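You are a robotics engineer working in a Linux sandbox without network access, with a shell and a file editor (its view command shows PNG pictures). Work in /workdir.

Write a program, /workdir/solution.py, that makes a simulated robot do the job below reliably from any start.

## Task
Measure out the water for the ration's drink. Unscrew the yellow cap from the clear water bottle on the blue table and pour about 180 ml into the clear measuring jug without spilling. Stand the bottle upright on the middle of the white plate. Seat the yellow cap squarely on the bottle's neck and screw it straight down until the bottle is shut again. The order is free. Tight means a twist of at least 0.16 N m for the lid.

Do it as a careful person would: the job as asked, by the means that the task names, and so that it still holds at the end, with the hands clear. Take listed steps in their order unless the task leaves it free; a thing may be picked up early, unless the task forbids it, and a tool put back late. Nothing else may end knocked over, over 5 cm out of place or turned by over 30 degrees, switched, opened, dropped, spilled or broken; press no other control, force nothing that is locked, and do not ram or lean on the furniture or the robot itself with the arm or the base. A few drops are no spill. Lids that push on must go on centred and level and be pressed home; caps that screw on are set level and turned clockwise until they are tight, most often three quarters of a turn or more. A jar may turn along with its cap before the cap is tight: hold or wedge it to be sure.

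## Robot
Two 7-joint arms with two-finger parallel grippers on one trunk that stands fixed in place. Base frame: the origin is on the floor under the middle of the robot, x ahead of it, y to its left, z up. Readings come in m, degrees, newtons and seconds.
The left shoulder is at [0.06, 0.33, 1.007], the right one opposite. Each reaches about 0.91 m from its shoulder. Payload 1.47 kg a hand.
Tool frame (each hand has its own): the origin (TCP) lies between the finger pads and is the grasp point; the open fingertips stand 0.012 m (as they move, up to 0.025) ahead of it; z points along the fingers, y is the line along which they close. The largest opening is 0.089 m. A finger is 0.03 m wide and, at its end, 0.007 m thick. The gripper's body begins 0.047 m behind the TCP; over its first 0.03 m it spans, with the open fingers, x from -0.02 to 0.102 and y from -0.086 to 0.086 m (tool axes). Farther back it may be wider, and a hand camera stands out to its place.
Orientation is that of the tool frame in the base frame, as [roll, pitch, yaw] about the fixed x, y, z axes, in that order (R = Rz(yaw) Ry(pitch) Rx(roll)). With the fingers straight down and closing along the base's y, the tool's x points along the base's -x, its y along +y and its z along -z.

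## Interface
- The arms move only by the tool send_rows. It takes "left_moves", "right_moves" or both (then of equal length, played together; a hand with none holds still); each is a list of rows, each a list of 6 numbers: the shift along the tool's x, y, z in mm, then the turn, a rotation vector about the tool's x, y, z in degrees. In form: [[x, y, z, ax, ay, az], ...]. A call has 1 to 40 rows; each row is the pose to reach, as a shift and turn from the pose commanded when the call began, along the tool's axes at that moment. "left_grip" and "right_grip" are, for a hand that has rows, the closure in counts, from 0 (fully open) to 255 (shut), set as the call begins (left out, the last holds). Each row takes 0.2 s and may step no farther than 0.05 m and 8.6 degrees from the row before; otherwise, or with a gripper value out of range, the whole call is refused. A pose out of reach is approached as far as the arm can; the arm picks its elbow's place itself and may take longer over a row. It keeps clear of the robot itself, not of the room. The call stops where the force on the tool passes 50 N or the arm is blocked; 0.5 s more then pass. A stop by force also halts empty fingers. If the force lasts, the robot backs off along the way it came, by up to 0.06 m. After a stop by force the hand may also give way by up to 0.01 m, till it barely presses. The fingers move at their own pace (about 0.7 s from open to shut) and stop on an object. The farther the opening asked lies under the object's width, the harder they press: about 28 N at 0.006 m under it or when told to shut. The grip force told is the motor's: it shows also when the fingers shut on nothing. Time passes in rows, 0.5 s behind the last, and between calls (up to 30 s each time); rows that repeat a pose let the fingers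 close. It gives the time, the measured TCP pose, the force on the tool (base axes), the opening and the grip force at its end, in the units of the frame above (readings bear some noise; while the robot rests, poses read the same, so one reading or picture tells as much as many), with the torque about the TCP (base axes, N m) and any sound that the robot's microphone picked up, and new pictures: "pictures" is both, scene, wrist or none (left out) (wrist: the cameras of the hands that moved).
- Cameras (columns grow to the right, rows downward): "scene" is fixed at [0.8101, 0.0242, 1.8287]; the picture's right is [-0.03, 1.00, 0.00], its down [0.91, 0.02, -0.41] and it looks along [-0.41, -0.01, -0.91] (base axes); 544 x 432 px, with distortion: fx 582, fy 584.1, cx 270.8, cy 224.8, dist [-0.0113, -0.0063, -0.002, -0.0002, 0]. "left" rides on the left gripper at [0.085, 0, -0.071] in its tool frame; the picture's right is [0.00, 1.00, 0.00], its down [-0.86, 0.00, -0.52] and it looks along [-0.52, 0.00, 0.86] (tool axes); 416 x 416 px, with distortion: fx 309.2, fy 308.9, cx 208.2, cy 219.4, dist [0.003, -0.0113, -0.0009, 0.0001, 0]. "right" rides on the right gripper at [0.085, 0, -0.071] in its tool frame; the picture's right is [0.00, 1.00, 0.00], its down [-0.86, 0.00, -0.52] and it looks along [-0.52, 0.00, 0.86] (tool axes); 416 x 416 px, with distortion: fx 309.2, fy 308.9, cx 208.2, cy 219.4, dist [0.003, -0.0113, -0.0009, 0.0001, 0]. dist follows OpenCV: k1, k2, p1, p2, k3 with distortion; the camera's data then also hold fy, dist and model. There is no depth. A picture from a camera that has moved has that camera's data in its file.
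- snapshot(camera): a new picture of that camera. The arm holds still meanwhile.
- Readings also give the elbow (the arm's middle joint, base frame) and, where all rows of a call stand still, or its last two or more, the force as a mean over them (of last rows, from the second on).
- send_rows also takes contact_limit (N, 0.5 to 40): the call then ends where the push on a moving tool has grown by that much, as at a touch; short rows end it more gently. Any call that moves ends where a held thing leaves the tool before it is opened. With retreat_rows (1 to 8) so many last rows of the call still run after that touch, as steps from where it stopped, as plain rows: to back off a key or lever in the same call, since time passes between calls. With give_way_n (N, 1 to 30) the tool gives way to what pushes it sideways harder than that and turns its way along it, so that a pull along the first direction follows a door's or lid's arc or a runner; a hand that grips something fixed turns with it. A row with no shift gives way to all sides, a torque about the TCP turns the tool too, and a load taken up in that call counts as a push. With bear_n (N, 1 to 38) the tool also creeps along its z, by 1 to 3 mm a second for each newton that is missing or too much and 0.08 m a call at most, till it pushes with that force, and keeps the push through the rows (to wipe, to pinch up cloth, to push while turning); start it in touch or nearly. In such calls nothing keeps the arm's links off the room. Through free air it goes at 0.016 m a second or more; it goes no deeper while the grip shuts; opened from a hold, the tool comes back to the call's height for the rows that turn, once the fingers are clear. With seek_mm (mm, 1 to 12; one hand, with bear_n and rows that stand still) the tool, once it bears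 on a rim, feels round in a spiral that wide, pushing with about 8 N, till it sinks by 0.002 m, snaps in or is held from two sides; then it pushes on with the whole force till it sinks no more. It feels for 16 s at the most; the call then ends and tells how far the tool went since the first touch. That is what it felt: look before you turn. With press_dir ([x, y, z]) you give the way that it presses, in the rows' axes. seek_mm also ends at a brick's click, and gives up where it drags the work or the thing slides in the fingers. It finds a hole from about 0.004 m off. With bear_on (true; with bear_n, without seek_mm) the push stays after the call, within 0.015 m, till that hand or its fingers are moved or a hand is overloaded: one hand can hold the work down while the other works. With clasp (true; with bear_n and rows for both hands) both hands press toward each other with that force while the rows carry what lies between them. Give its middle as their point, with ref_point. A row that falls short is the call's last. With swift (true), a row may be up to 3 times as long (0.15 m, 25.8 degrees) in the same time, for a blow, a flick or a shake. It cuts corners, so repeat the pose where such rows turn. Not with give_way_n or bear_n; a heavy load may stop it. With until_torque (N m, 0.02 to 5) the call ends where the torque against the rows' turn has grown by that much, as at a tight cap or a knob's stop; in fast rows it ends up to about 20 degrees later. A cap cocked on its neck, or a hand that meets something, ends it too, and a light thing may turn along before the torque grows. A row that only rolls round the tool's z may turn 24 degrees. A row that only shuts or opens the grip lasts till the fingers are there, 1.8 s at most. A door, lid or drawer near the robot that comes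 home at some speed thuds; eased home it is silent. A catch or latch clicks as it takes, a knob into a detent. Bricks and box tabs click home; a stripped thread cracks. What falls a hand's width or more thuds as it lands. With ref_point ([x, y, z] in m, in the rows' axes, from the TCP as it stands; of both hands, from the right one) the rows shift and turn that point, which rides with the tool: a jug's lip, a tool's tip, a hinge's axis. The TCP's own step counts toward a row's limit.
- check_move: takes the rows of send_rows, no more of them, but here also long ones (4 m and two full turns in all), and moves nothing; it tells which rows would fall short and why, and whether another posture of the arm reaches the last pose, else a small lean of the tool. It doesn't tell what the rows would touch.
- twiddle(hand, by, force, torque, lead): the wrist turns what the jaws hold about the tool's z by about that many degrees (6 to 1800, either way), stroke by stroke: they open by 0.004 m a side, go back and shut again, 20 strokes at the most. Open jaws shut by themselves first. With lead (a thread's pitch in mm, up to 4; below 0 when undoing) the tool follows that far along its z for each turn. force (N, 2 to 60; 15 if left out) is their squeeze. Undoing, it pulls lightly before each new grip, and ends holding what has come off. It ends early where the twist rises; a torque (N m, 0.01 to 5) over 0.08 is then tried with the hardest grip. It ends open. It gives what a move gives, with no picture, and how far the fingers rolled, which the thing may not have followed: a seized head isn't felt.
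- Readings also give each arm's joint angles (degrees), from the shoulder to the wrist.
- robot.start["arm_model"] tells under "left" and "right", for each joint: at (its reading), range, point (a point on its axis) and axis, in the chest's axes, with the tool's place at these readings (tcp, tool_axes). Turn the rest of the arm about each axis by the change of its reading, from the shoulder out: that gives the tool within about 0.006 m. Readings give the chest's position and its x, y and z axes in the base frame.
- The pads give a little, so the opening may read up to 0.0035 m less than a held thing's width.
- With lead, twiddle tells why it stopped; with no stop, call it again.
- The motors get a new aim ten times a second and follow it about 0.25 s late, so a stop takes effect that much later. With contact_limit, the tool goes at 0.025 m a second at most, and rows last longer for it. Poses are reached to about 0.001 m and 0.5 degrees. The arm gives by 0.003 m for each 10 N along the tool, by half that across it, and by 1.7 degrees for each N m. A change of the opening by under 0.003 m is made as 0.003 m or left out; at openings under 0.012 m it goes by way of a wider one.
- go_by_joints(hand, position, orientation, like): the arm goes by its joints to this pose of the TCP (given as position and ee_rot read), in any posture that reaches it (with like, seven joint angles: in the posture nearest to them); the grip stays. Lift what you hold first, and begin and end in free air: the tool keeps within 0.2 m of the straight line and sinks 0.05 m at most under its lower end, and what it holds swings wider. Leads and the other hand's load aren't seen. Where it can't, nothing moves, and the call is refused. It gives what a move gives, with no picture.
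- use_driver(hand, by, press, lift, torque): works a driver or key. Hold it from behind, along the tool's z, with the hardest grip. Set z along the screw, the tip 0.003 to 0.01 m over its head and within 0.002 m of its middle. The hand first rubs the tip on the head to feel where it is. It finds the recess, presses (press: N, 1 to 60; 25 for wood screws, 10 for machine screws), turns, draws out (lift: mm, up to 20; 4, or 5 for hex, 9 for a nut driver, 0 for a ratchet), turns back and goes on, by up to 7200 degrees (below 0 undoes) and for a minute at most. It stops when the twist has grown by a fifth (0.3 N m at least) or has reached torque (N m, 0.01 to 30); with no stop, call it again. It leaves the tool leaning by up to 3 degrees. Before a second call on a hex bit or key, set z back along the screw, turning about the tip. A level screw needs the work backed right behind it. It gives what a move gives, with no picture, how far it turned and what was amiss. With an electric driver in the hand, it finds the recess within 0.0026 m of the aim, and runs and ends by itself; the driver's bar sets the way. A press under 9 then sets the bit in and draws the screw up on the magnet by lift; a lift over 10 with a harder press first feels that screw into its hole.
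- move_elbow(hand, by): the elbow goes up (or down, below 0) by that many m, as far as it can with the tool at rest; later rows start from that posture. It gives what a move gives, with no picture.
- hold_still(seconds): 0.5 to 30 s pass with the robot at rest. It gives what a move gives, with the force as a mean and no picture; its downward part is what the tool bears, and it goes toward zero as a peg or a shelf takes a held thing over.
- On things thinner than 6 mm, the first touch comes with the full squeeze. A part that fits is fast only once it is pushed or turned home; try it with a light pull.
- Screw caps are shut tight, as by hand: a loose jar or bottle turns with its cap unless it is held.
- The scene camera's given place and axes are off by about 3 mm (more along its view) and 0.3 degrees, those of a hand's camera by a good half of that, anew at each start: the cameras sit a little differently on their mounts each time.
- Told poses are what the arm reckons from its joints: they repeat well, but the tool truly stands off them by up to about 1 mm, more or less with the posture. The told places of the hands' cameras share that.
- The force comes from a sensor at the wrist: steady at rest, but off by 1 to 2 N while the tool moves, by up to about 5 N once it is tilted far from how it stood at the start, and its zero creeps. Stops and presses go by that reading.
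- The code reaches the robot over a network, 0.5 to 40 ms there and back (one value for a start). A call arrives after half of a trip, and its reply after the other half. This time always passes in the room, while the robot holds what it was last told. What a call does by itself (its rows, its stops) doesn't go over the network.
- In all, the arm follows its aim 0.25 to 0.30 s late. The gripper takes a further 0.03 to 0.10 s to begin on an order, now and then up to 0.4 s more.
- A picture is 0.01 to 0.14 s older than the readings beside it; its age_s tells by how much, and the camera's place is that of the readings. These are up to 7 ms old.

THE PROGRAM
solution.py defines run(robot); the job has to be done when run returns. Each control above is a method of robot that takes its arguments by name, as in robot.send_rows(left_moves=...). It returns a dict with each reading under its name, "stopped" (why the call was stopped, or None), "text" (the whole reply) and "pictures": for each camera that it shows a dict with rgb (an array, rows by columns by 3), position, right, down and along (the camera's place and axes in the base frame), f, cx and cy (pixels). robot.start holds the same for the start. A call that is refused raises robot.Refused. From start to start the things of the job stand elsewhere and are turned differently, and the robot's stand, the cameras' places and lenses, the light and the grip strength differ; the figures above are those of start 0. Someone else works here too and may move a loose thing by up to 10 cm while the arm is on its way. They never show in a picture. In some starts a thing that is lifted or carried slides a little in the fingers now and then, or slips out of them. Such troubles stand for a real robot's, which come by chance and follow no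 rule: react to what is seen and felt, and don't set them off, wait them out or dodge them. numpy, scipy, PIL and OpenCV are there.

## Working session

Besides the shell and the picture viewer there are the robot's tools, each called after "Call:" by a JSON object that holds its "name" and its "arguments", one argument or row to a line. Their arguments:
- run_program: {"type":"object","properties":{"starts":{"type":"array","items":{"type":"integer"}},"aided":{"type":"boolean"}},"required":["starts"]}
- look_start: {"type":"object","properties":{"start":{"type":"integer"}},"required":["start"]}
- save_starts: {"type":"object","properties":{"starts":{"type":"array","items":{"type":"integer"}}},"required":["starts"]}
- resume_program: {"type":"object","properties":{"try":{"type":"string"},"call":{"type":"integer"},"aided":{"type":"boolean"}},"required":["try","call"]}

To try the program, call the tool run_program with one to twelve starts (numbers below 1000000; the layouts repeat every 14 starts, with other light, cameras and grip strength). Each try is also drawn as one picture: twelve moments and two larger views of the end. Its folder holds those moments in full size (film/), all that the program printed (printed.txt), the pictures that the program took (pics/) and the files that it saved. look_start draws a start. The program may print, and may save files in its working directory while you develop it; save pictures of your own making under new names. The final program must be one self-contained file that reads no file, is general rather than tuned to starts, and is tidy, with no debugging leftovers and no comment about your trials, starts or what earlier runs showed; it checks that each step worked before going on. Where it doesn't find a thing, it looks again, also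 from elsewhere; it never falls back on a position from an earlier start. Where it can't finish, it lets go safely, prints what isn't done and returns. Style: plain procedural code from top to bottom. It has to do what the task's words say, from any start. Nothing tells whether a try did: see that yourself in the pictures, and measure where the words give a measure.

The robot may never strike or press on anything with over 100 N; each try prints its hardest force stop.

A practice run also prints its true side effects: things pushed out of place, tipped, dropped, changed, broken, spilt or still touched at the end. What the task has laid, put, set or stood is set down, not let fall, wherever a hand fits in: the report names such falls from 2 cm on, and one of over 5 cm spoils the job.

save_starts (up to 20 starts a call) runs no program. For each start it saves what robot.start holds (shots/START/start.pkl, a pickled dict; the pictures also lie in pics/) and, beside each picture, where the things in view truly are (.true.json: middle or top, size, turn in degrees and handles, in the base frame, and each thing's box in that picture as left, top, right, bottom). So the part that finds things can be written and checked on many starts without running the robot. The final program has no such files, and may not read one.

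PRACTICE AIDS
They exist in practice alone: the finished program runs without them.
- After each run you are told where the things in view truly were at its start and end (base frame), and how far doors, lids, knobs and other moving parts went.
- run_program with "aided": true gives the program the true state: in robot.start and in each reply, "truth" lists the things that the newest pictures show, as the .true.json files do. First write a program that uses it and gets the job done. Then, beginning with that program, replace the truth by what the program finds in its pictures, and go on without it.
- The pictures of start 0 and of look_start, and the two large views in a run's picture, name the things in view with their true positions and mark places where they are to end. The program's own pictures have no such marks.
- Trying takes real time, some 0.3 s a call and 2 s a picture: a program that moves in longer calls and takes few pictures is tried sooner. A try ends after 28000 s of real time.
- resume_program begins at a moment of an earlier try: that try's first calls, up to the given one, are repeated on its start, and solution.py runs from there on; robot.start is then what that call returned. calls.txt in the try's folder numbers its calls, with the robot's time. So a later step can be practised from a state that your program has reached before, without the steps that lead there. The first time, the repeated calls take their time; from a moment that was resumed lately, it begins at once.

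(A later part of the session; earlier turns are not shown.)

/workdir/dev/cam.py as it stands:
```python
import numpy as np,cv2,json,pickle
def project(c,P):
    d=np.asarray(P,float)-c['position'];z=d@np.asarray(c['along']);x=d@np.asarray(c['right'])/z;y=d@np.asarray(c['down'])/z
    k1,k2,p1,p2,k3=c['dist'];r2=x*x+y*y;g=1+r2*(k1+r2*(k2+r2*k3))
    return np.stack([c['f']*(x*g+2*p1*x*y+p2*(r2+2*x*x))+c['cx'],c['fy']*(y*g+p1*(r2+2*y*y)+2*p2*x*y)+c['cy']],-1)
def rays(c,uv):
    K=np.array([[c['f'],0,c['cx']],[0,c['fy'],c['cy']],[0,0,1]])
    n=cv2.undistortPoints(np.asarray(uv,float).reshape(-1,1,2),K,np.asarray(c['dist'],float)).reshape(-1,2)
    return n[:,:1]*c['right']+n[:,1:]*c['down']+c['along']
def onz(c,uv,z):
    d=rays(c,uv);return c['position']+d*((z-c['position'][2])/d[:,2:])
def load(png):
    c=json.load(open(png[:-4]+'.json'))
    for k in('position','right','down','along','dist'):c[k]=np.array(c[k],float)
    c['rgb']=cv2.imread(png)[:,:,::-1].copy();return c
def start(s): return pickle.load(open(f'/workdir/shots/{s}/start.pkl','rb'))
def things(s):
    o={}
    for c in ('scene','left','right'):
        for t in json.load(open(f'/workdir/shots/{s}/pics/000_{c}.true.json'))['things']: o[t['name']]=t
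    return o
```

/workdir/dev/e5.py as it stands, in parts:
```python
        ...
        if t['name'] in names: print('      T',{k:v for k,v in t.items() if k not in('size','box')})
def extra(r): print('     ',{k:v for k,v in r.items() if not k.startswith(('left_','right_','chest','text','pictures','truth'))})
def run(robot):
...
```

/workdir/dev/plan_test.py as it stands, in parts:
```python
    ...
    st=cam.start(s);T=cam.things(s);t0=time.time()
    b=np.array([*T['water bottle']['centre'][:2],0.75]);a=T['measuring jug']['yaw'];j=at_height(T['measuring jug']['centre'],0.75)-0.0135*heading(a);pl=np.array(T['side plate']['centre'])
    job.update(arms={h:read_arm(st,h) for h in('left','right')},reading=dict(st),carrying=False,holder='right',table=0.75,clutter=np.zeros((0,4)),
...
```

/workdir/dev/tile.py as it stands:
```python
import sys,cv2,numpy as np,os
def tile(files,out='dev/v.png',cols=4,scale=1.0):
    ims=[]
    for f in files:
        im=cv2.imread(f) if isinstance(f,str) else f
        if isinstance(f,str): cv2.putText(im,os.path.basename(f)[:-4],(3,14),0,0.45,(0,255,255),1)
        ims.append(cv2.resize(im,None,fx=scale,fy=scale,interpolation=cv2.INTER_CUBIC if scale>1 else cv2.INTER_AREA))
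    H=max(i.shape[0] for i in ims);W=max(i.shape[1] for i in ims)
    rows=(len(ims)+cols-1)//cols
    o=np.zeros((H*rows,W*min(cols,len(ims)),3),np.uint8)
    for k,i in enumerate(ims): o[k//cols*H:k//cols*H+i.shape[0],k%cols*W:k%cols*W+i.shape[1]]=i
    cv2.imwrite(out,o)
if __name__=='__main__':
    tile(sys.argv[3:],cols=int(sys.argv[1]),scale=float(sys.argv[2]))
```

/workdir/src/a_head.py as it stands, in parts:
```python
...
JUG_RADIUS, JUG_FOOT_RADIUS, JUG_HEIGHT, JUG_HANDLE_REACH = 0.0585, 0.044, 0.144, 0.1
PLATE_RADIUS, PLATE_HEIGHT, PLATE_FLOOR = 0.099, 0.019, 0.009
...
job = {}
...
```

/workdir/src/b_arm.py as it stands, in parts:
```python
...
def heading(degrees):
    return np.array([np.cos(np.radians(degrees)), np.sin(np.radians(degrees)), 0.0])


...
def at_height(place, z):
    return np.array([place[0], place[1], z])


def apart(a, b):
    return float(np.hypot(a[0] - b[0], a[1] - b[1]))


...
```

View /workdir/dev/m_scene0.png

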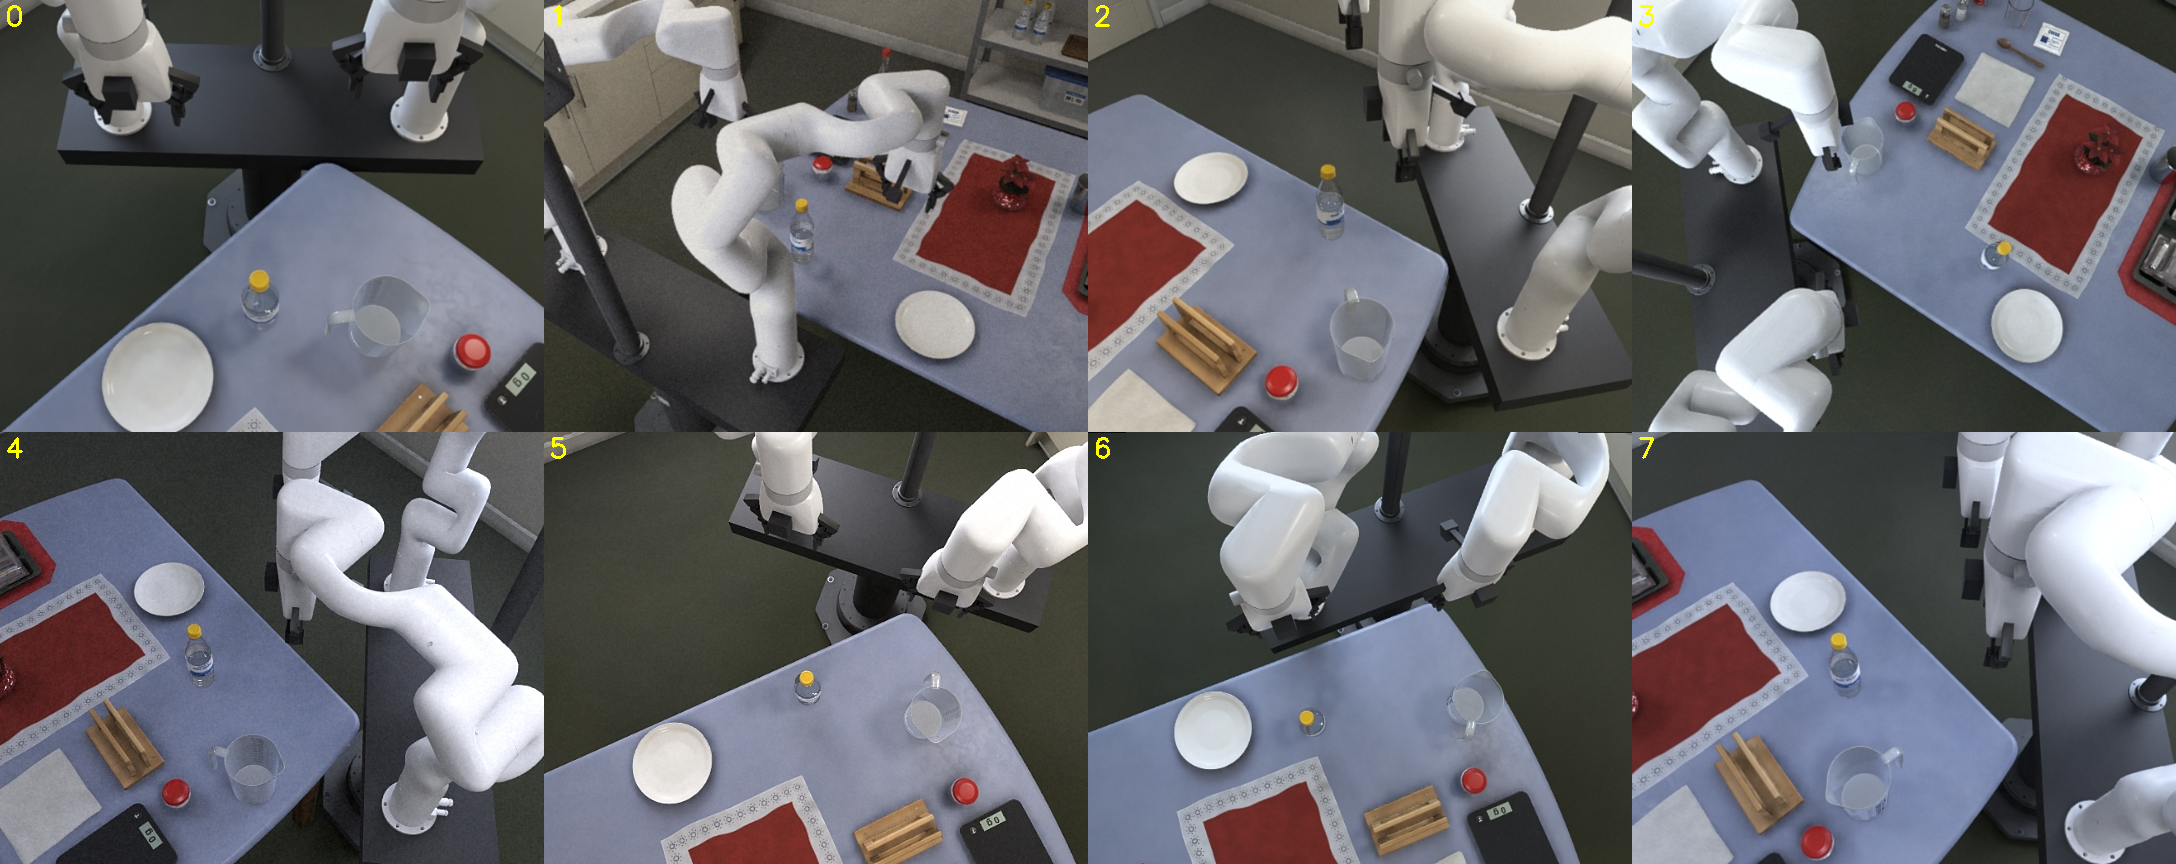

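View /workdir/dev/m_right0.png

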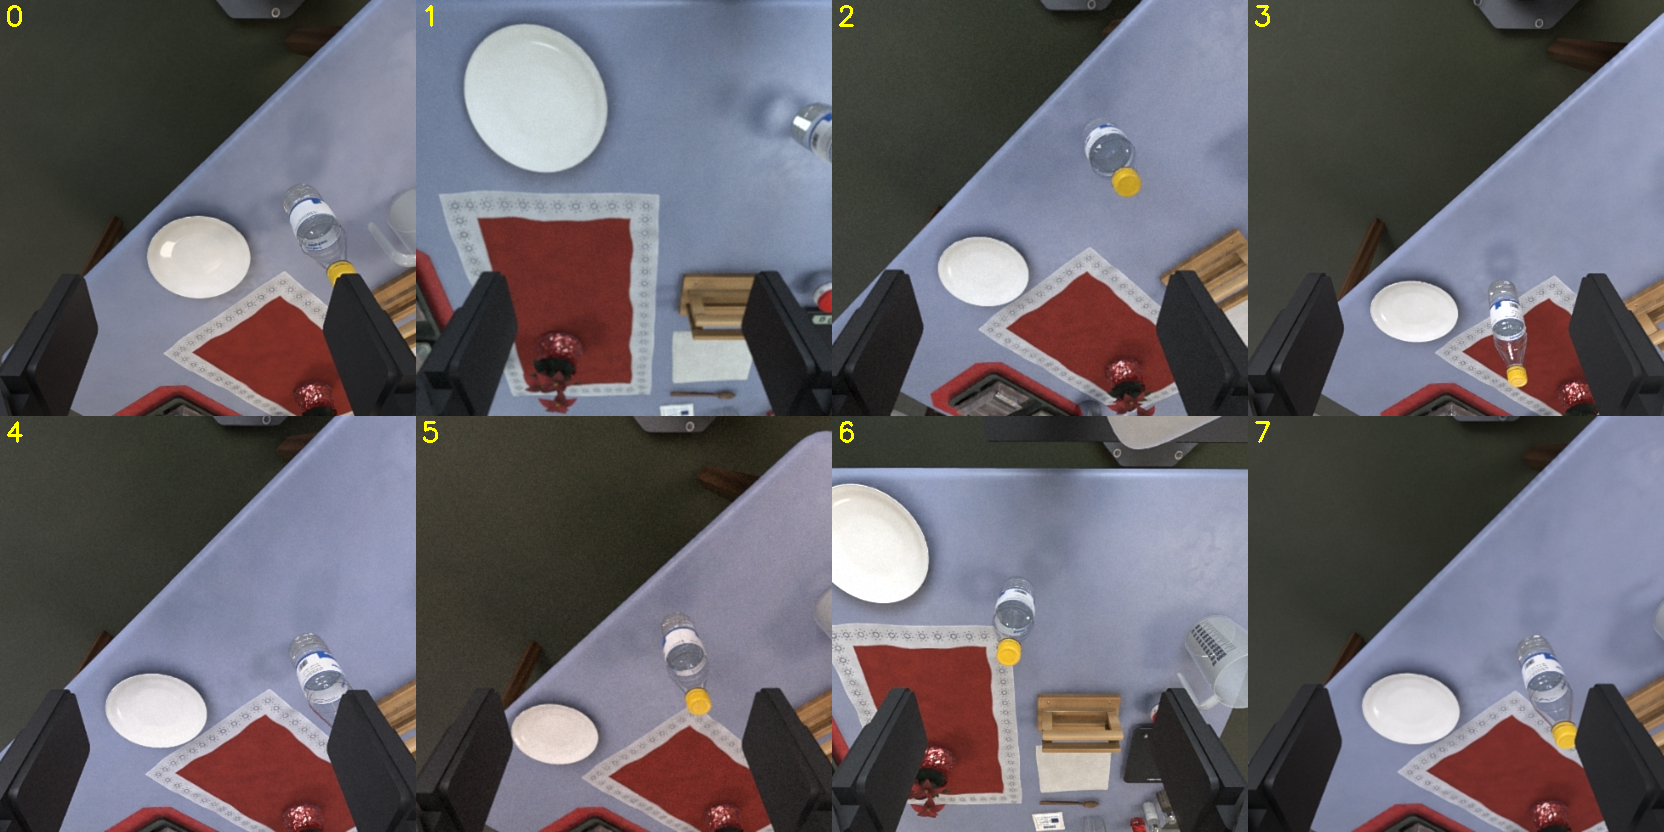

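```bash
cd /workdir; cat > dev/t4.py <<'E'
import sys;sys.path.insert(0,'dev')
import cam,cv2,numpy as np,tile
np.set_printoptions(precision=2,suppress=True,linewidth=200)
st=cam.start(0);print({k:(v if k!='rgb' else v.shape) for k,v in st['pictures']['left'].items()})
crops=[]
for s in range(20):
    T=cam.things(s);st=cam.start(s);out=[]
    for n,c in st['pictures'].items():
        c={k:(np.array(v) if isinstance(v,list) else v) for k,v in c.items()}
        P=np.array(T['lid']['centre']);uv=cam.project(c,P);d=(P-c['position'])@c['along']
        H,W=c['rgb'].shape[:2]
        if 20<uv[0]<W-20 and 20<uv[1]<H-20:
            u,v=np.round(uv).astype(int);px=c['rgb'][v-2:v+3,u-2:u+3].reshape(-1,3).mean(0)
            hsv=cv2.cvtColor(np.float32(px/255).reshape(1,1,3),cv2.COLOR_RGB2HSV)[0,0]
            out.append(f"{n} {px.round()} h{hsv[0]:.0f} s{hsv[1]:.2f}")
        P=np.array(T['measuring jug']['centre']);uv=cam.project(c,P);d=(P-c['position'])@c['along']
        if 0<uv[0]<W and 0<uv[1]<H and s<14 and d>0:
            r=0.14*c['f']/d
            M=np.array([[110/r,0,110-uv[0]*110/r],[0,110/r,110-uv[1]*110/r]])
            im=cv2.warpAffine(c['rgb'][:,:,::-1].copy(),M,(220,220),flags=cv2.INTER_CUBIC);cv2.putText(im,f'{s}{n}',(3,14),0,0.5,(0,255,255),1);crops.append(im)
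    print(s,out)
tile.tile(crops,cols=8)
E
python3 dev/t4.py
```

```text
{'position': array([0.27, 0.17, 1.31]), 'right': array([0., 1., 0.]), 'down': array([ 0.86, -0.  ,  0.52]), 'along': array([ 0.52, -0.  , -0.86]), 'f': 309.2, 'cx': 208.2, 'cy': 219.4, 'fy': 308.9, 'dist': array([ 0.  , -0.01, -0.  ,  0.  ,  0.  ]), 'model': 'radial', 'age_s': 0.04, 'rgb': (416, 416, 3)}
0 ['scene [200. 161.  41.] h45 s0.79', 'right [38. 35. 31.] h39 s0.17', 'left [203. 165.  37.] h46 s0.82']
1 ['scene [198. 159.  46.] h45 s0.77', 'left [254. 225. 107.] h48 s0.58']
2 ['scene [183. 147.  39.] h45 s0.79', 'right [193. 157.  39.] h46 s0.80', 'left [221. 180.  43.] h46 s0.81']Traceback (most recent call last):
  File "/workdir/dev/t4.py", line 10, in <module>
    P=np.array(T['lid']['centre']);uv=cam.project(c,P);d=(P-c['position'])@c['along']
               ~^^^^^^^
KeyError: 'lid'
```

View /workdir/dev/v.png

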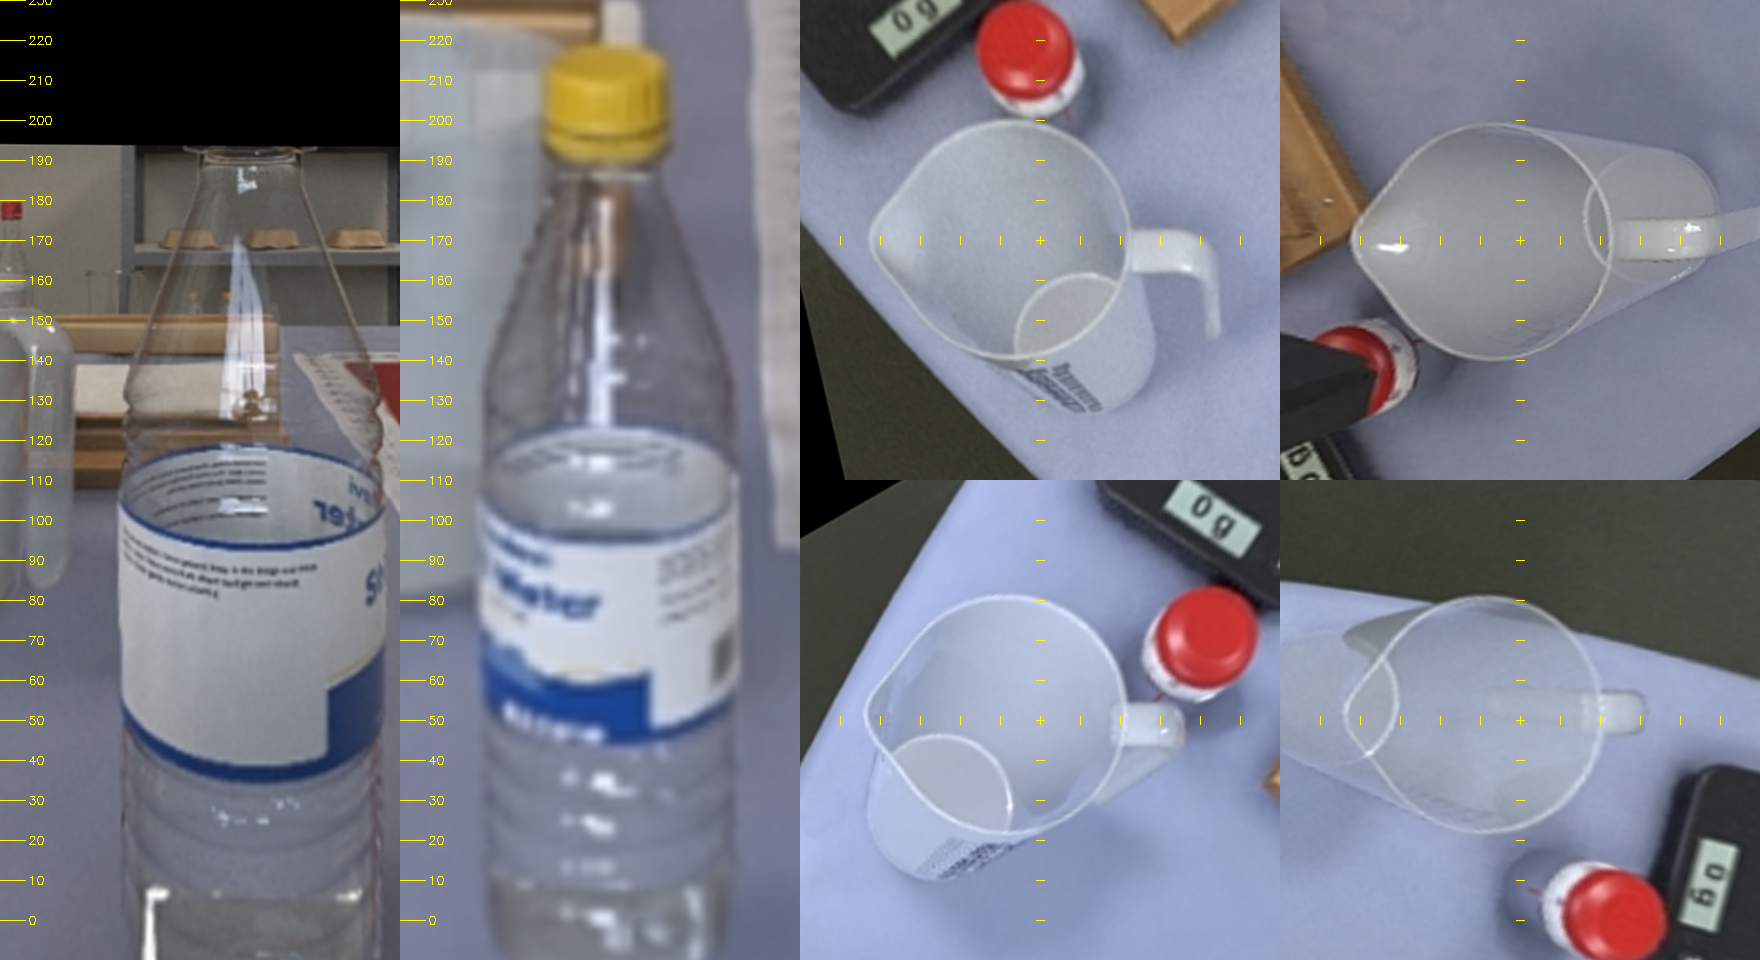

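```bash
cd /workdir; sed -i "s/P=np.array(T\['lid'\]\['centre'\])/P=np.array([*T['water bottle']['centre'][:2],0.96])/" dev/t4.py; python3 dev/t4.py
```

```text
{'position': array([0.27, 0.17, 1.31]), 'right': array([0., 1., 0.]), 'down': array([ 0.86, -0.  ,  0.52]), 'along': array([ 0.52, -0.  , -0.86]), 'f': 309.2, 'cx': 208.2, 'cy': 219.4, 'fy': 308.9, 'dist': array([ 0.  , -0.01, -0.  ,  0.  ,  0.  ]), 'model': 'radial', 'age_s': 0.04, 'rgb': (416, 416, 3)}
0 ['scene [200. 161.  41.] h45 s0.79', 'right [38. 35. 31.] h39 s0.17', 'left [203. 165.  37.] h46 s0.82']
1 ['scene [198. 159.  46.] h45 s0.77', 'left [254. 225. 107.] h48 s0.58']
2 ['scene [183. 147.  39.] h45 s0.79', 'right [193. 157.  39.] h46 s0.80', 'left [221. 180.  43.] h46 s0.81']
3 ['scene [200. 167.  52.] h47 s0.74', 'right [243. 201.  89.] h43 s0.63', 'left [26. 26. 26.] h11 s0.03']
4 ['scene [190. 155.  42.] h46 s0.78', 'right [48. 48. 51.] h236 s0.06', 'left [234. 197.  63.] h47 s0.73']
5 ['scene [234. 186.  50.] h44 s0.79', 'right [228. 173.  59.] h40 s0.74', 'left [45. 45. 45.] h335 s0.02']
6 ['scene [204. 169.  50.] h46 s0.76', 'right [240. 189.  46.] h44 s0.81']
7 ['scene [216. 180.  47.] h47 s0.78', 'right [230. 185.  56.] h44 s0.76', 'left [219. 186.  62.] h47 s0.72']
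8 ['scene [193. 152.  57.] h42 s0.70', 'right [211. 167.  46.] h44 s0.78']
9 ['scene [251. 198.  50.] h44 s0.80', 'right [233. 193.  60.] h46 s0.74', 'left [229. 186.  55.] h45 s0.76']
10 ['scene [235. 217. 101.] h52 s0.57', 'right [42. 45. 48.] h213 s0.12', 'left [254. 219.  79.] h48 s0.69']
11 ['scene [204. 169.  49.] h47 s0.76', 'right [194. 153.  41.] h44 s0.79', 'left [169. 141.  41.] h47 s0.76']
12 ['scene [231. 177.  36.] h43 s0.84', 'right [225. 182.  48.] h45 s0.79', 'left [222. 172.  40.] h44 s0.82']
13 ['scene [198. 164.  56.] h46 s0.72', 'right [245. 193.  78.] h41 s0.68', 'left [200. 161.  37.] h46 s0.82']
14 ['scene [236. 194.  51.] h46 s0.78', 'right [241. 201.  58.] h47 s0.76', 'left [222. 173.  40.] h44 s0.82']
15 ['scene [146. 108.  56.] h35 s0.61', 'right [225. 179.  85.] h40 s0.62']
16 ['scene [187. 150.  43.] h45 s0.77', 'right [183. 152.  34.] h47 s0.82', 'left [162. 134.  29.] h47 s0.82']
17 ['scene [215. 175.  41.] h46 s0.81', 'right [234. 204.  85.] h48 s0.63', 'left [127.  99.  35.] h42 s0.72']
18 ['scene [224. 174.  42.] h44 s0.81', 'right [232. 186.  45.] h45 s0.80', 'left [203. 154.  44.] h42 s0.78']
19 ['scene [232. 189.  68.] h44 s0.71', 'right [232. 186.  62.] h44 s0.73', 'left [35. 36. 37.] h221 s0.04']
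```

View /workdir/dev/v.png

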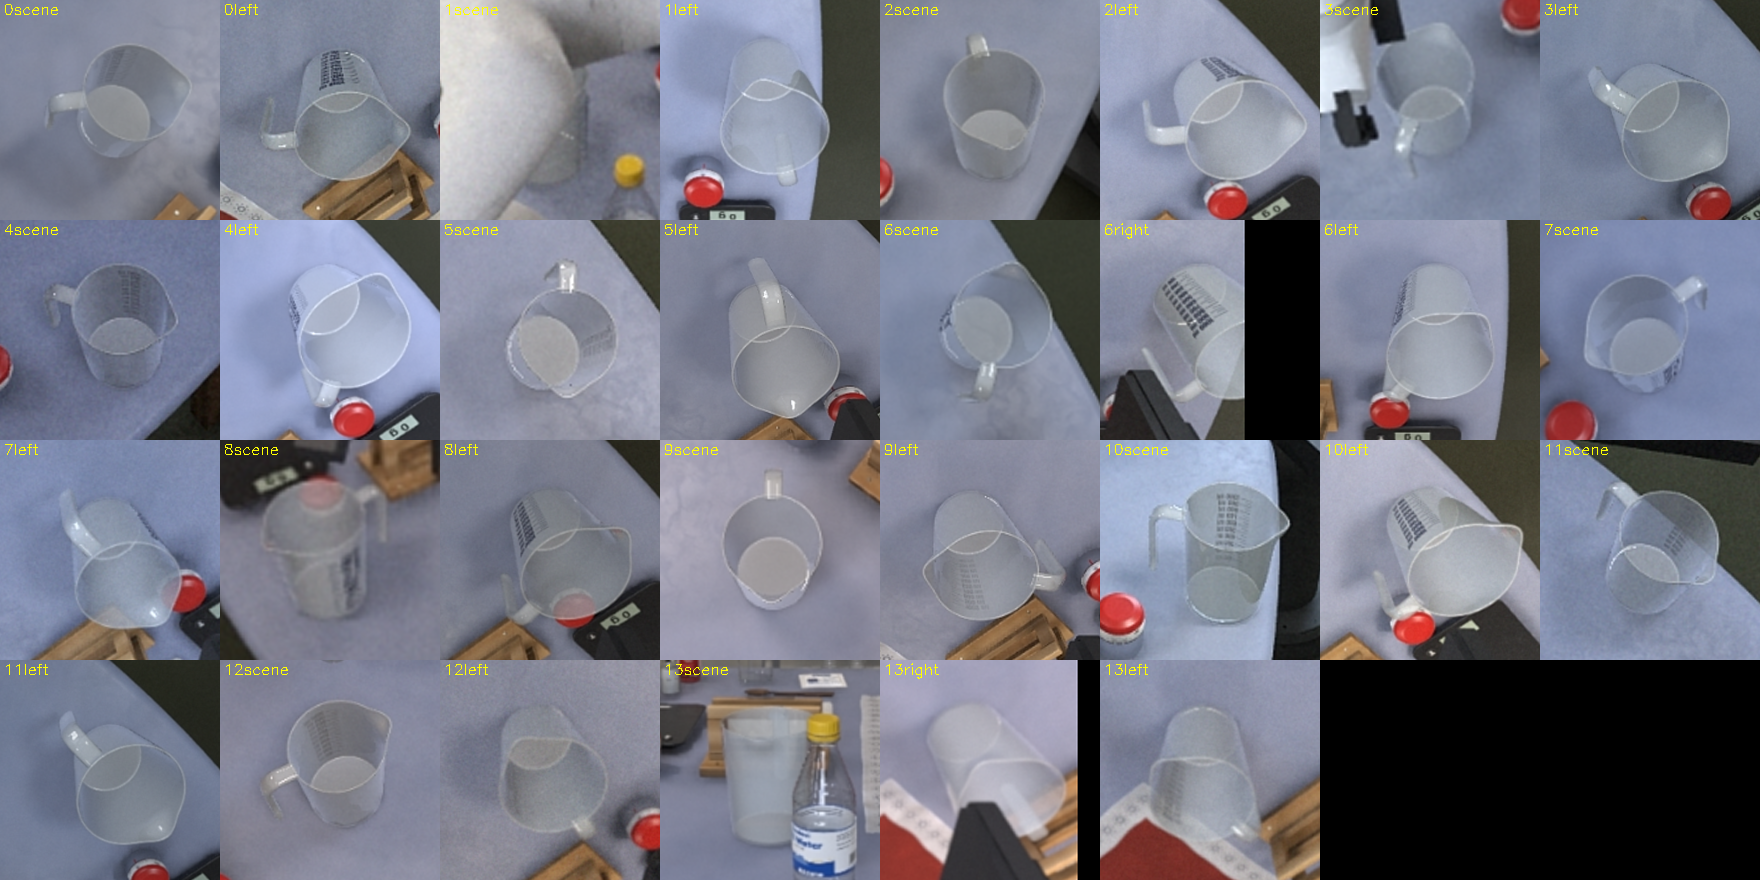

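```bash
cd /workdir; cat > dev/t5.py <<'E'
import sys;sys.path.insert(0,'dev')
import cam,cv2,numpy as np,tile
acc=[]
for s in range(20):
    T=cam.things(s);st=cam.start(s);c=st['pictures']['left'];J=T['measuring jug']
    a=np.radians(J['yaw']);ax=np.array(J['centre'][:2])-0.0135*np.array([np.cos(a),np.sin(a)])
    u,v=np.meshgrid(np.arange(-0.11,0.11,0.0004),np.arange(-0.11,0.11,0.0004))
    ims=[]
    for z in(0.894,0.884,0.754):
        P=np.stack([ax[0]+u*np.cos(a)-v*np.sin(a),ax[1]+u*np.sin(a)+v*np.cos(a),0*u+z],-1)
        m=cam.project(c,P).astype(np.float32)
        g=np.log(cv2.remap(c['rgb'],m,None,cv2.INTER_CUBIC).astype(np.float32).mean(2)+20)
        ims.append(np.clip(g-cv2.GaussianBlur(g,(0,0),10),-0.08,0.08))
    acc.append(np.hstack(ims))
im=np.clip(128+np.mean(acc,0)*2000,0,255).astype(np.uint8);im=cv2.cvtColor(im,cv2.COLOR_GRAY2BGR)
for ph in range(0,360,5):
    d=abs(ph-180);r=0.0585+0.0135*np.exp(-(d/19)**2)
    cv2.circle(im,(int(275+r*np.cos(np.radians(ph))/0.0004),int(275+r*np.sin(np.radians(ph))/0.0004)),1,(0,0,255),-1)
    cv2.circle(im,(1100+int(275+0.044*np.cos(np.radians(ph))/0.0004),int(275+0.044*np.sin(np.radians(ph))/0.0004)),1,(0,0,255),-1)
for x in np.arange(0.06,0.101,0.01):
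    for y in(-0.01,0.01):cv2.circle(im,(550+int(275+x/0.0004),int(275+y/0.0004)),1,(0,0,255),-1)
cv2.imwrite('dev/v.png',im)
E
python3 dev/t5.py
```

```text
(no output)
```

View /workdir/dev/v.png

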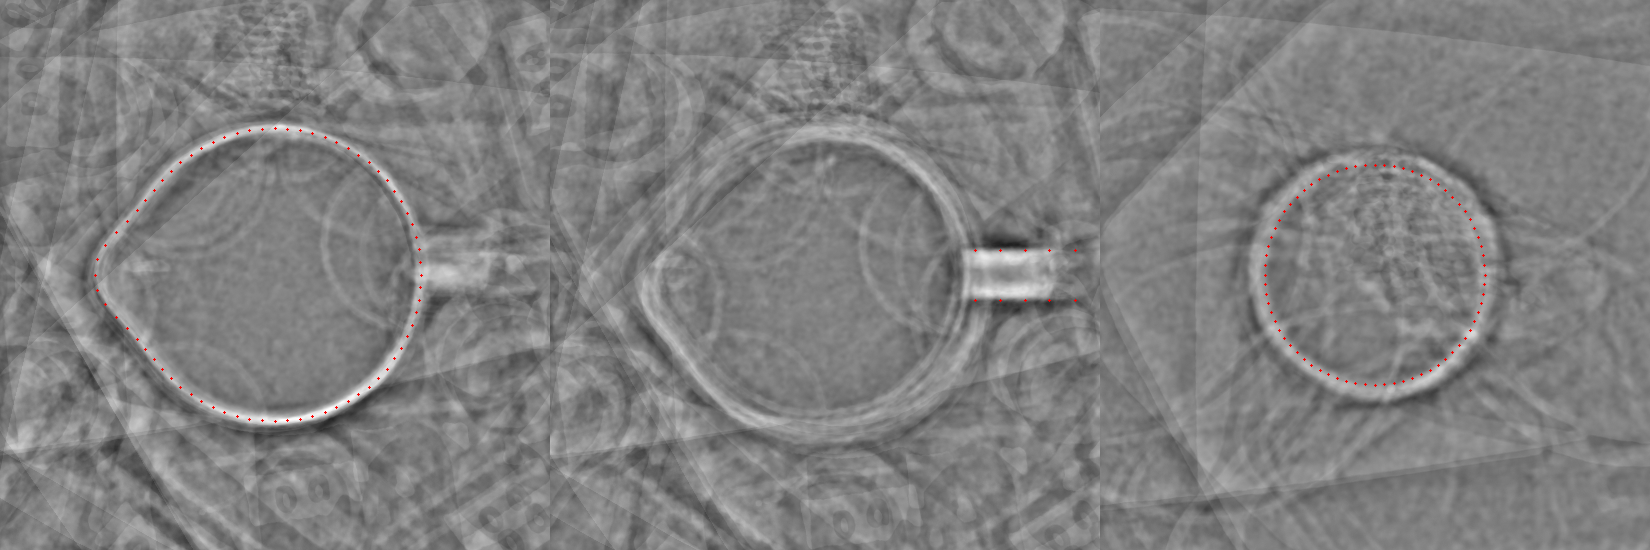

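```bash
cd /workdir; sed -i 's/JUG_RADIUS, JUG_FOOT_RADIUS, JUG_HEIGHT, JUG_HANDLE_REACH = .*/JUG_RADIUS, JUG_FOOT_RADIUS, JUG_HEIGHT, JUG_SPOUT = 0.0585, 0.049, 0.144, 0.0135/' src/a_head.py
cat > src/c_sight.py <<'E'


# ---------------------------------------------------------------- seeing

def project(camera, points):
    """Pixels of points in the base frame; those behind the camera land outside the picture."""
    offset = np.asarray(points, float) - camera["position"]
    depth = np.maximum(offset @ camera["along"], 1e-6)
    x, y = (np.clip(offset @ camera[axis] / depth, -1.2, 1.2) for axis in ("right", "down"))
    (k1, k2, p1, p2, k3), r2 = camera["dist"], x * x + y * y
    gain = 1 + r2 * (k1 + r2 * (k2 + r2 * k3))
    return np.stack([camera["cx"] + camera["f"] * (x * gain + 2 * p1 * x * y + p2 * (r2 + 2 * x * x)),
                     camera["cy"] + camera["fy"] * (y * gain + 2 * p2 * x * y + p1 * (r2 + 2 * y * y))], -1)


def ray(camera, pixel):
    lens = np.array([[camera["f"], 0, camera["cx"]], [0, camera["fy"], camera["cy"]], [0, 0, 1]])
    x, y = cv2.undistortPoints(np.reshape(pixel, (1, 1, 2)).astype(float), lens, np.array(camera["dist"]))[0, 0]
    way = x * camera["right"] + y * camera["down"] + camera["along"]
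    return way / np.linalg.norm(way)


def grid(middle, reach, cell):
    steps = cell * np.arange(-round(reach / cell), round(reach / cell) + 1)
    return np.stack(np.meshgrid(middle[0] + steps, middle[1] + steps, indexing="ij"), -1)


def level_view(camera, cells, z):
    """The logarithm of the colours that the camera sees at cells of a level plane, and which cells it sees."""
    pixels = project(camera, np.dstack([cells, np.full(cells.shape[:2], z)])).astype(np.float32)
    seen = ((pixels > 1) & (pixels < np.array(camera["rgb"].shape[1::-1]) - 2)).all(-1)
    smooth = cv2.GaussianBlur(camera["rgb"].astype(np.float32), (0, 0), 0.7)
    return np.log(cv2.remap(smooth, pixels, None, cv2.INTER_LINEAR, borderMode=cv2.BORDER_REPLICATE) + 20), seen


def edge_field(camera, cells, z):
    """Edges on a level plane as complex numbers: twice their direction, and a strength that tops out at 1."""
    colours, seen = level_view(camera, cells, z)
    slope = cv2.Sobel(colours, -1, 0, 1) + 1j * cv2.Sobel(colours, -1, 1, 0)
    squared = (slope ** 2).sum(-1)
    real, imaginary, energy = (cv2.GaussianBlur(part, (0, 0), 1.2) for part in
                               (squared.real.copy(), squared.imag.copy(), (np.abs(slope) ** 2).sum(-1)))
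    noise = np.percentile(energy[seen], 30) if seen.any() else 1.0
    return seen * (real + 1j * imaginary) / (energy + 2 * noise + 1e-9)


def outline_fit(field, outline, cell):
    """For each cell, how well edges follow a closed outline (complex x + iy) laid round it: 1 at best."""
    half = int(np.abs(outline).max() / cell) + 2
    tangent = np.roll(outline, -1) - np.roll(outline, 1)
    kernel = np.zeros((2 * half + 1, 2 * half + 1), complex)
    spots = np.round([outline.real / cell, outline.imag / cell]).astype(int) + half
    np.add.at(kernel, tuple(spots), -(tangent / np.abs(tangent)) ** 2 / len(outline))
    return sum(cv2.filter2D(part(field).astype(np.float32), -1, part(kernel).astype(np.float32),
                            borderType=cv2.BORDER_CONSTANT) for part in (np.real, np.imag))


def circle(radius, bulge=0.0):
    """A closed outline with a spout that points along -x."""
    angles = np.arange(0, 360, 2.0)
    return (radius + bulge * np.exp(-((angles - 180) / 19) ** 2)) * np.exp(1j * np.radians(angles))


def peak(scores, cells):
    best = np.unravel_index(scores.argmax(), scores.shape)
    return float(scores[best]), at_height(cells[best], job["table"])


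def spot_jug(camera, middle, reach):
    """The best match for the jug round a place: its score, its foot and the direction of its handle."""
    for cell, turns in ((0.003, range(0, 360, 30)), (0.0015, range(0, 360, 10))):
        cells = grid(middle, reach + 0.08, cell)
        rim, foot = (edge_field(camera, cells, job["table"] + height) for height in (JUG_HEIGHT, 0.004))
        foot = outline_fit(foot, circle(JUG_FOOT_RADIUS), cell)
        rims = ((turn, circle(JUG_RADIUS, JUG_SPOUT) * np.exp(1j * np.radians(turn))) for turn in turns)
        score, middle, handle = max(((*peak(0.75 * outline_fit(rim, outline, cell) + 0.25 * foot, cells), turn)
                                     for turn, outline in rims), key=lambda match: match[0])
        reach = 0.01
    return score, middle, handle


def spot_plate(camera, middle, reach):
    """The best match for the plate round a place, a disc that is paler than the table: its score and its foot."""
    for cell in (0.003, 0.0015):
        cells, z = grid(middle, reach + PLATE_RADIUS + 0.02, cell), job["table"] + PLATE_HEIGHT
        paleness = level_view(camera, cells, z)[0].min(-1)
        distance = np.linalg.norm(grid((0, 0), PLATE_RADIUS + 0.015, cell), axis=-1)
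        inside, outside = (np.abs(distance - PLATE_RADIUS - shift) < 0.005 for shift in (-0.012, 0.009))
        step = cv2.filter2D(paleness, -1, np.float32(inside / inside.sum() - outside / outside.sum()))
        fit = outline_fit(edge_field(camera, cells, z), circle(PLATE_RADIUS), cell)
        score, middle = peak(fit * np.clip(step / 0.1, 0, 1), cells)
        reach = 0.01
    return score, middle
E
cat > dev/t6.py <<'E'
import sys,time;sys.path.insert(0,'dev')
import cam
exec(open('src/a_head.py').read()+open('src/b_arm.py').read()+open('src/c_sight.py').read())
np.set_printoptions(precision=1,suppress=True,linewidth=200)
job['table']=0.75
for s in range(20):
    st=cam.start(s);T=cam.things(s);t0=time.time()
    a=T['measuring jug']['yaw'];j=at_height(T['measuring jug']['centre'],0.75)-0.0135*heading(a);pl=np.array(T['side plate']['centre'])
    o=f'{s:2d} '
    for n in('scene','left','right'):
        sc,p,h=spot_jug(st['pictures'][n],(0.55,0),0.75);o+=f'| {n[0]} {sc:.2f} {apart(p,j)*1000:4.0f} {(h-a+180)%360-180:4.0f} '
    o+='  ||  '
    for n in('scene','left','right'):
        sc,p=spot_plate(st['pictures'][n],(0.55,0),0.75);o+=f'| {n[0]} {sc:.2f} {apart(p,pl)*1000:4.0f} '
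    print(o,round(time.time()-t0,1))
E
python3 dev/t6.py
```

```text
 0 | s 0.81    5    2 | l 0.77    4    2 | r 0.49  395  -18   ||  | s 0.87    9 | l 0.68    1 | r 0.99    4  2.8
 1 | s 0.51  364  175 | l 0.75    5    5 | r 0.48  608   55   ||  | s 0.99    7 | l 0.48  685 | r 0.99    5  2.8
 2 | s 0.79    2    4 | l 0.79    2   -6 | r 0.34  794   94   ||  | s 0.99    5 | l 0.48  645 | r 0.99    2  3.5
 3 | s 0.64    4   -1 | l 0.85    1   -1 | r 0.50  589    9   ||  | s 0.99    7 | l 0.32  494 | r 0.99    4  3.5
 4 | s 0.75    2    1 | l 0.83    4    1 | r 0.45  548  141   ||  | s 0.98    6 | l 0.50    7 | r 0.99    3  3.5
 5 | s 0.77    7    5 | l 0.86    2    5 | r 0.44  529  -25   ||  | s 0.99    7 | l 0.46  707 | r 0.99    3  3.3
 6 | s 0.72    8   -2 | l 0.79    0   -2 | r 0.47  602  -52   ||  | s 0.99    8 | l 0.54  738 | r 0.70    4  3.2
 7 | s 0.80    5   -3 | l 0.74    2   -3 | r 0.48  463  -93   ||  | s 0.99    3 | l 0.63    7 | r 0.99    3  3.6
 8 | s 0.40  954   46 | l 0.74    1   -4 | r 0.43  544 -164   ||  | s 0.98    6 | l 0.52  665 | r 0.99    6  3.5
 9 | s 0.87    3  -11 | l 0.80    6   -1 | r 0.49  410   39   ||  | s 0.99    6 | l 0.63    2 | r 0.98    2  2.9
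10 | s 0.82   11    1 | l 0.75    1    1 | r 0.62  672  171   ||  | s 0.98   14 | l 0.49  742 | r 0.81    1  2.7
11 | s 0.72    4    4 | l 0.85    0    4 | r 0.49  509   74   ||  | s 0.97    5 | l 0.53  635 | r 0.99    2  2.5
12 | s 0.80    5    4 | l 0.63    4    4 | r 0.40  476 -166   ||  | s 0.99    9 | l 0.45  659 | r 0.99    3  2.7
13 | s 0.54  455   58 | l 0.57    1 -172 | r 0.52  295   78   ||  | s 0.99    3 | l 0.58    3 | r 0.99    1  2.5
14 | s 0.84    3    2 | l 0.78    2    2 | r 0.54  370   32   ||  | s 0.99    6 | l 0.52    3 | r 0.99    3  2.4
15 | s 0.45  935 -155 | l 0.77    1    5 | r 0.45  576  -85   ||  | s 0.95   34 | l 0.39  719 | r 0.65    3  2.4
16 | s 0.75    8    4 | l 0.79    2    4 | r 0.43  570  -96   ||  | s 0.99    8 | l 0.39  614 | r 0.99    2  2.4
17 | s 0.79    5   -1 | l 0.60    1   -1 | r 0.43  586    9   ||  | s 0.99    8 | l 0.31  550 | r 0.99    3  2.4
18 | s 0.84    4    1 | l 0.77    1    1 | r 0.42  557  121   ||  | s 0.99   12 | l 0.49  637 | r 0.99    2  2.4
19 | s 0.60    7  -55 | l 0.83    1    5 | r 0.45  536   25   ||  | s 0.99    8 | l 0.48  710 | r 0.99    7  2.4
```

```bash
cd /workdir; ls runs/00[3457]*/pics/*.png | tr '\n' ' '; python3 dev/tile.py 4 1 runs/004_start0/pics/*left*.png runs/005_start0/pics/*left*.png runs/007_start0/pics/*left*.png
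```

```text
runs/003_start0/pics/000_left.png runs/003_start0/pics/000_right.png runs/003_start0/pics/000_scene.png runs/003_start0/pics/002_right.png runs/003_start0/pics/005_right.png runs/003_start0/pics/005_scene.png runs/003_start0/pics/006_right.png runs/003_start0/pics/011_right.png runs/003_start0/pics/011_scene.png runs/003_start0/pics/012_right.png runs/003_start0/pics/037_right.png runs/003_start0/pics/037_scene.png runs/003_start0/pics/051_left.png runs/003_start0/pics/051_scene.png runs/003_start0/pics/052_left.png runs/003_start0/pics/053_left.png runs/003_start0/pics/053_scene.png runs/004_start0/pics/057_left.png runs/004_start0/pics/057_scene.png runs/004_start0/pics/060_left.png runs/004_start0/pics/060_scene.png runs/004_start0/pics/061_left.png runs/004_start0/pics/061_scene.png runs/004_start0/pics/064_left.png runs/004_start0/pics/065_left.png runs/004_start0/pics/065_scene.png runs/005_start0/pics/068_left.png runs/005_start0/pics/068_scene.png runs/005_start0/pics/084_right.png runs/005_start0/pics/084_scene.png runs/005_start0/pics/085_left.png runs/005_start0/pics/093_left.png runs/005_start0/pics/094_right.png runs/005_start0/pics/095_scene.png runs/005_start0/pics/113_left.png runs/005_start0/pics/114_right.png runs/005_start0/pics/115_scene.png runs/005_start0/pics/133_left.png runs/005_start0/pics/134_right.png runs/005_start0/pics/135_scene.png runs/005_start0/pics/153_left.png runs/005_start0/pics/154_right.png runs/005_start0/pics/155_scene.png runs/005_start0/pics/172_left.png runs/005_start0/pics/173_right.png runs/005_start0/pics/184_right.png runs/005_start0/pics/184_scene.png runs/005_start0/pics/191_left.png runs/007_start0/pics/069_left.png runs/007_start0/pics/069_scene.png runs/007_start0/pics/070_left.png runs/007_start0/pics/071_left.png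 runs/007_start0/pics/072_left.png runs/007_start0/pics/075_left.png runs/007_start0/pics/076_left.png runs/007_start0/pics/080_left.png runs/007_start0/pics/097_scene.png 
```

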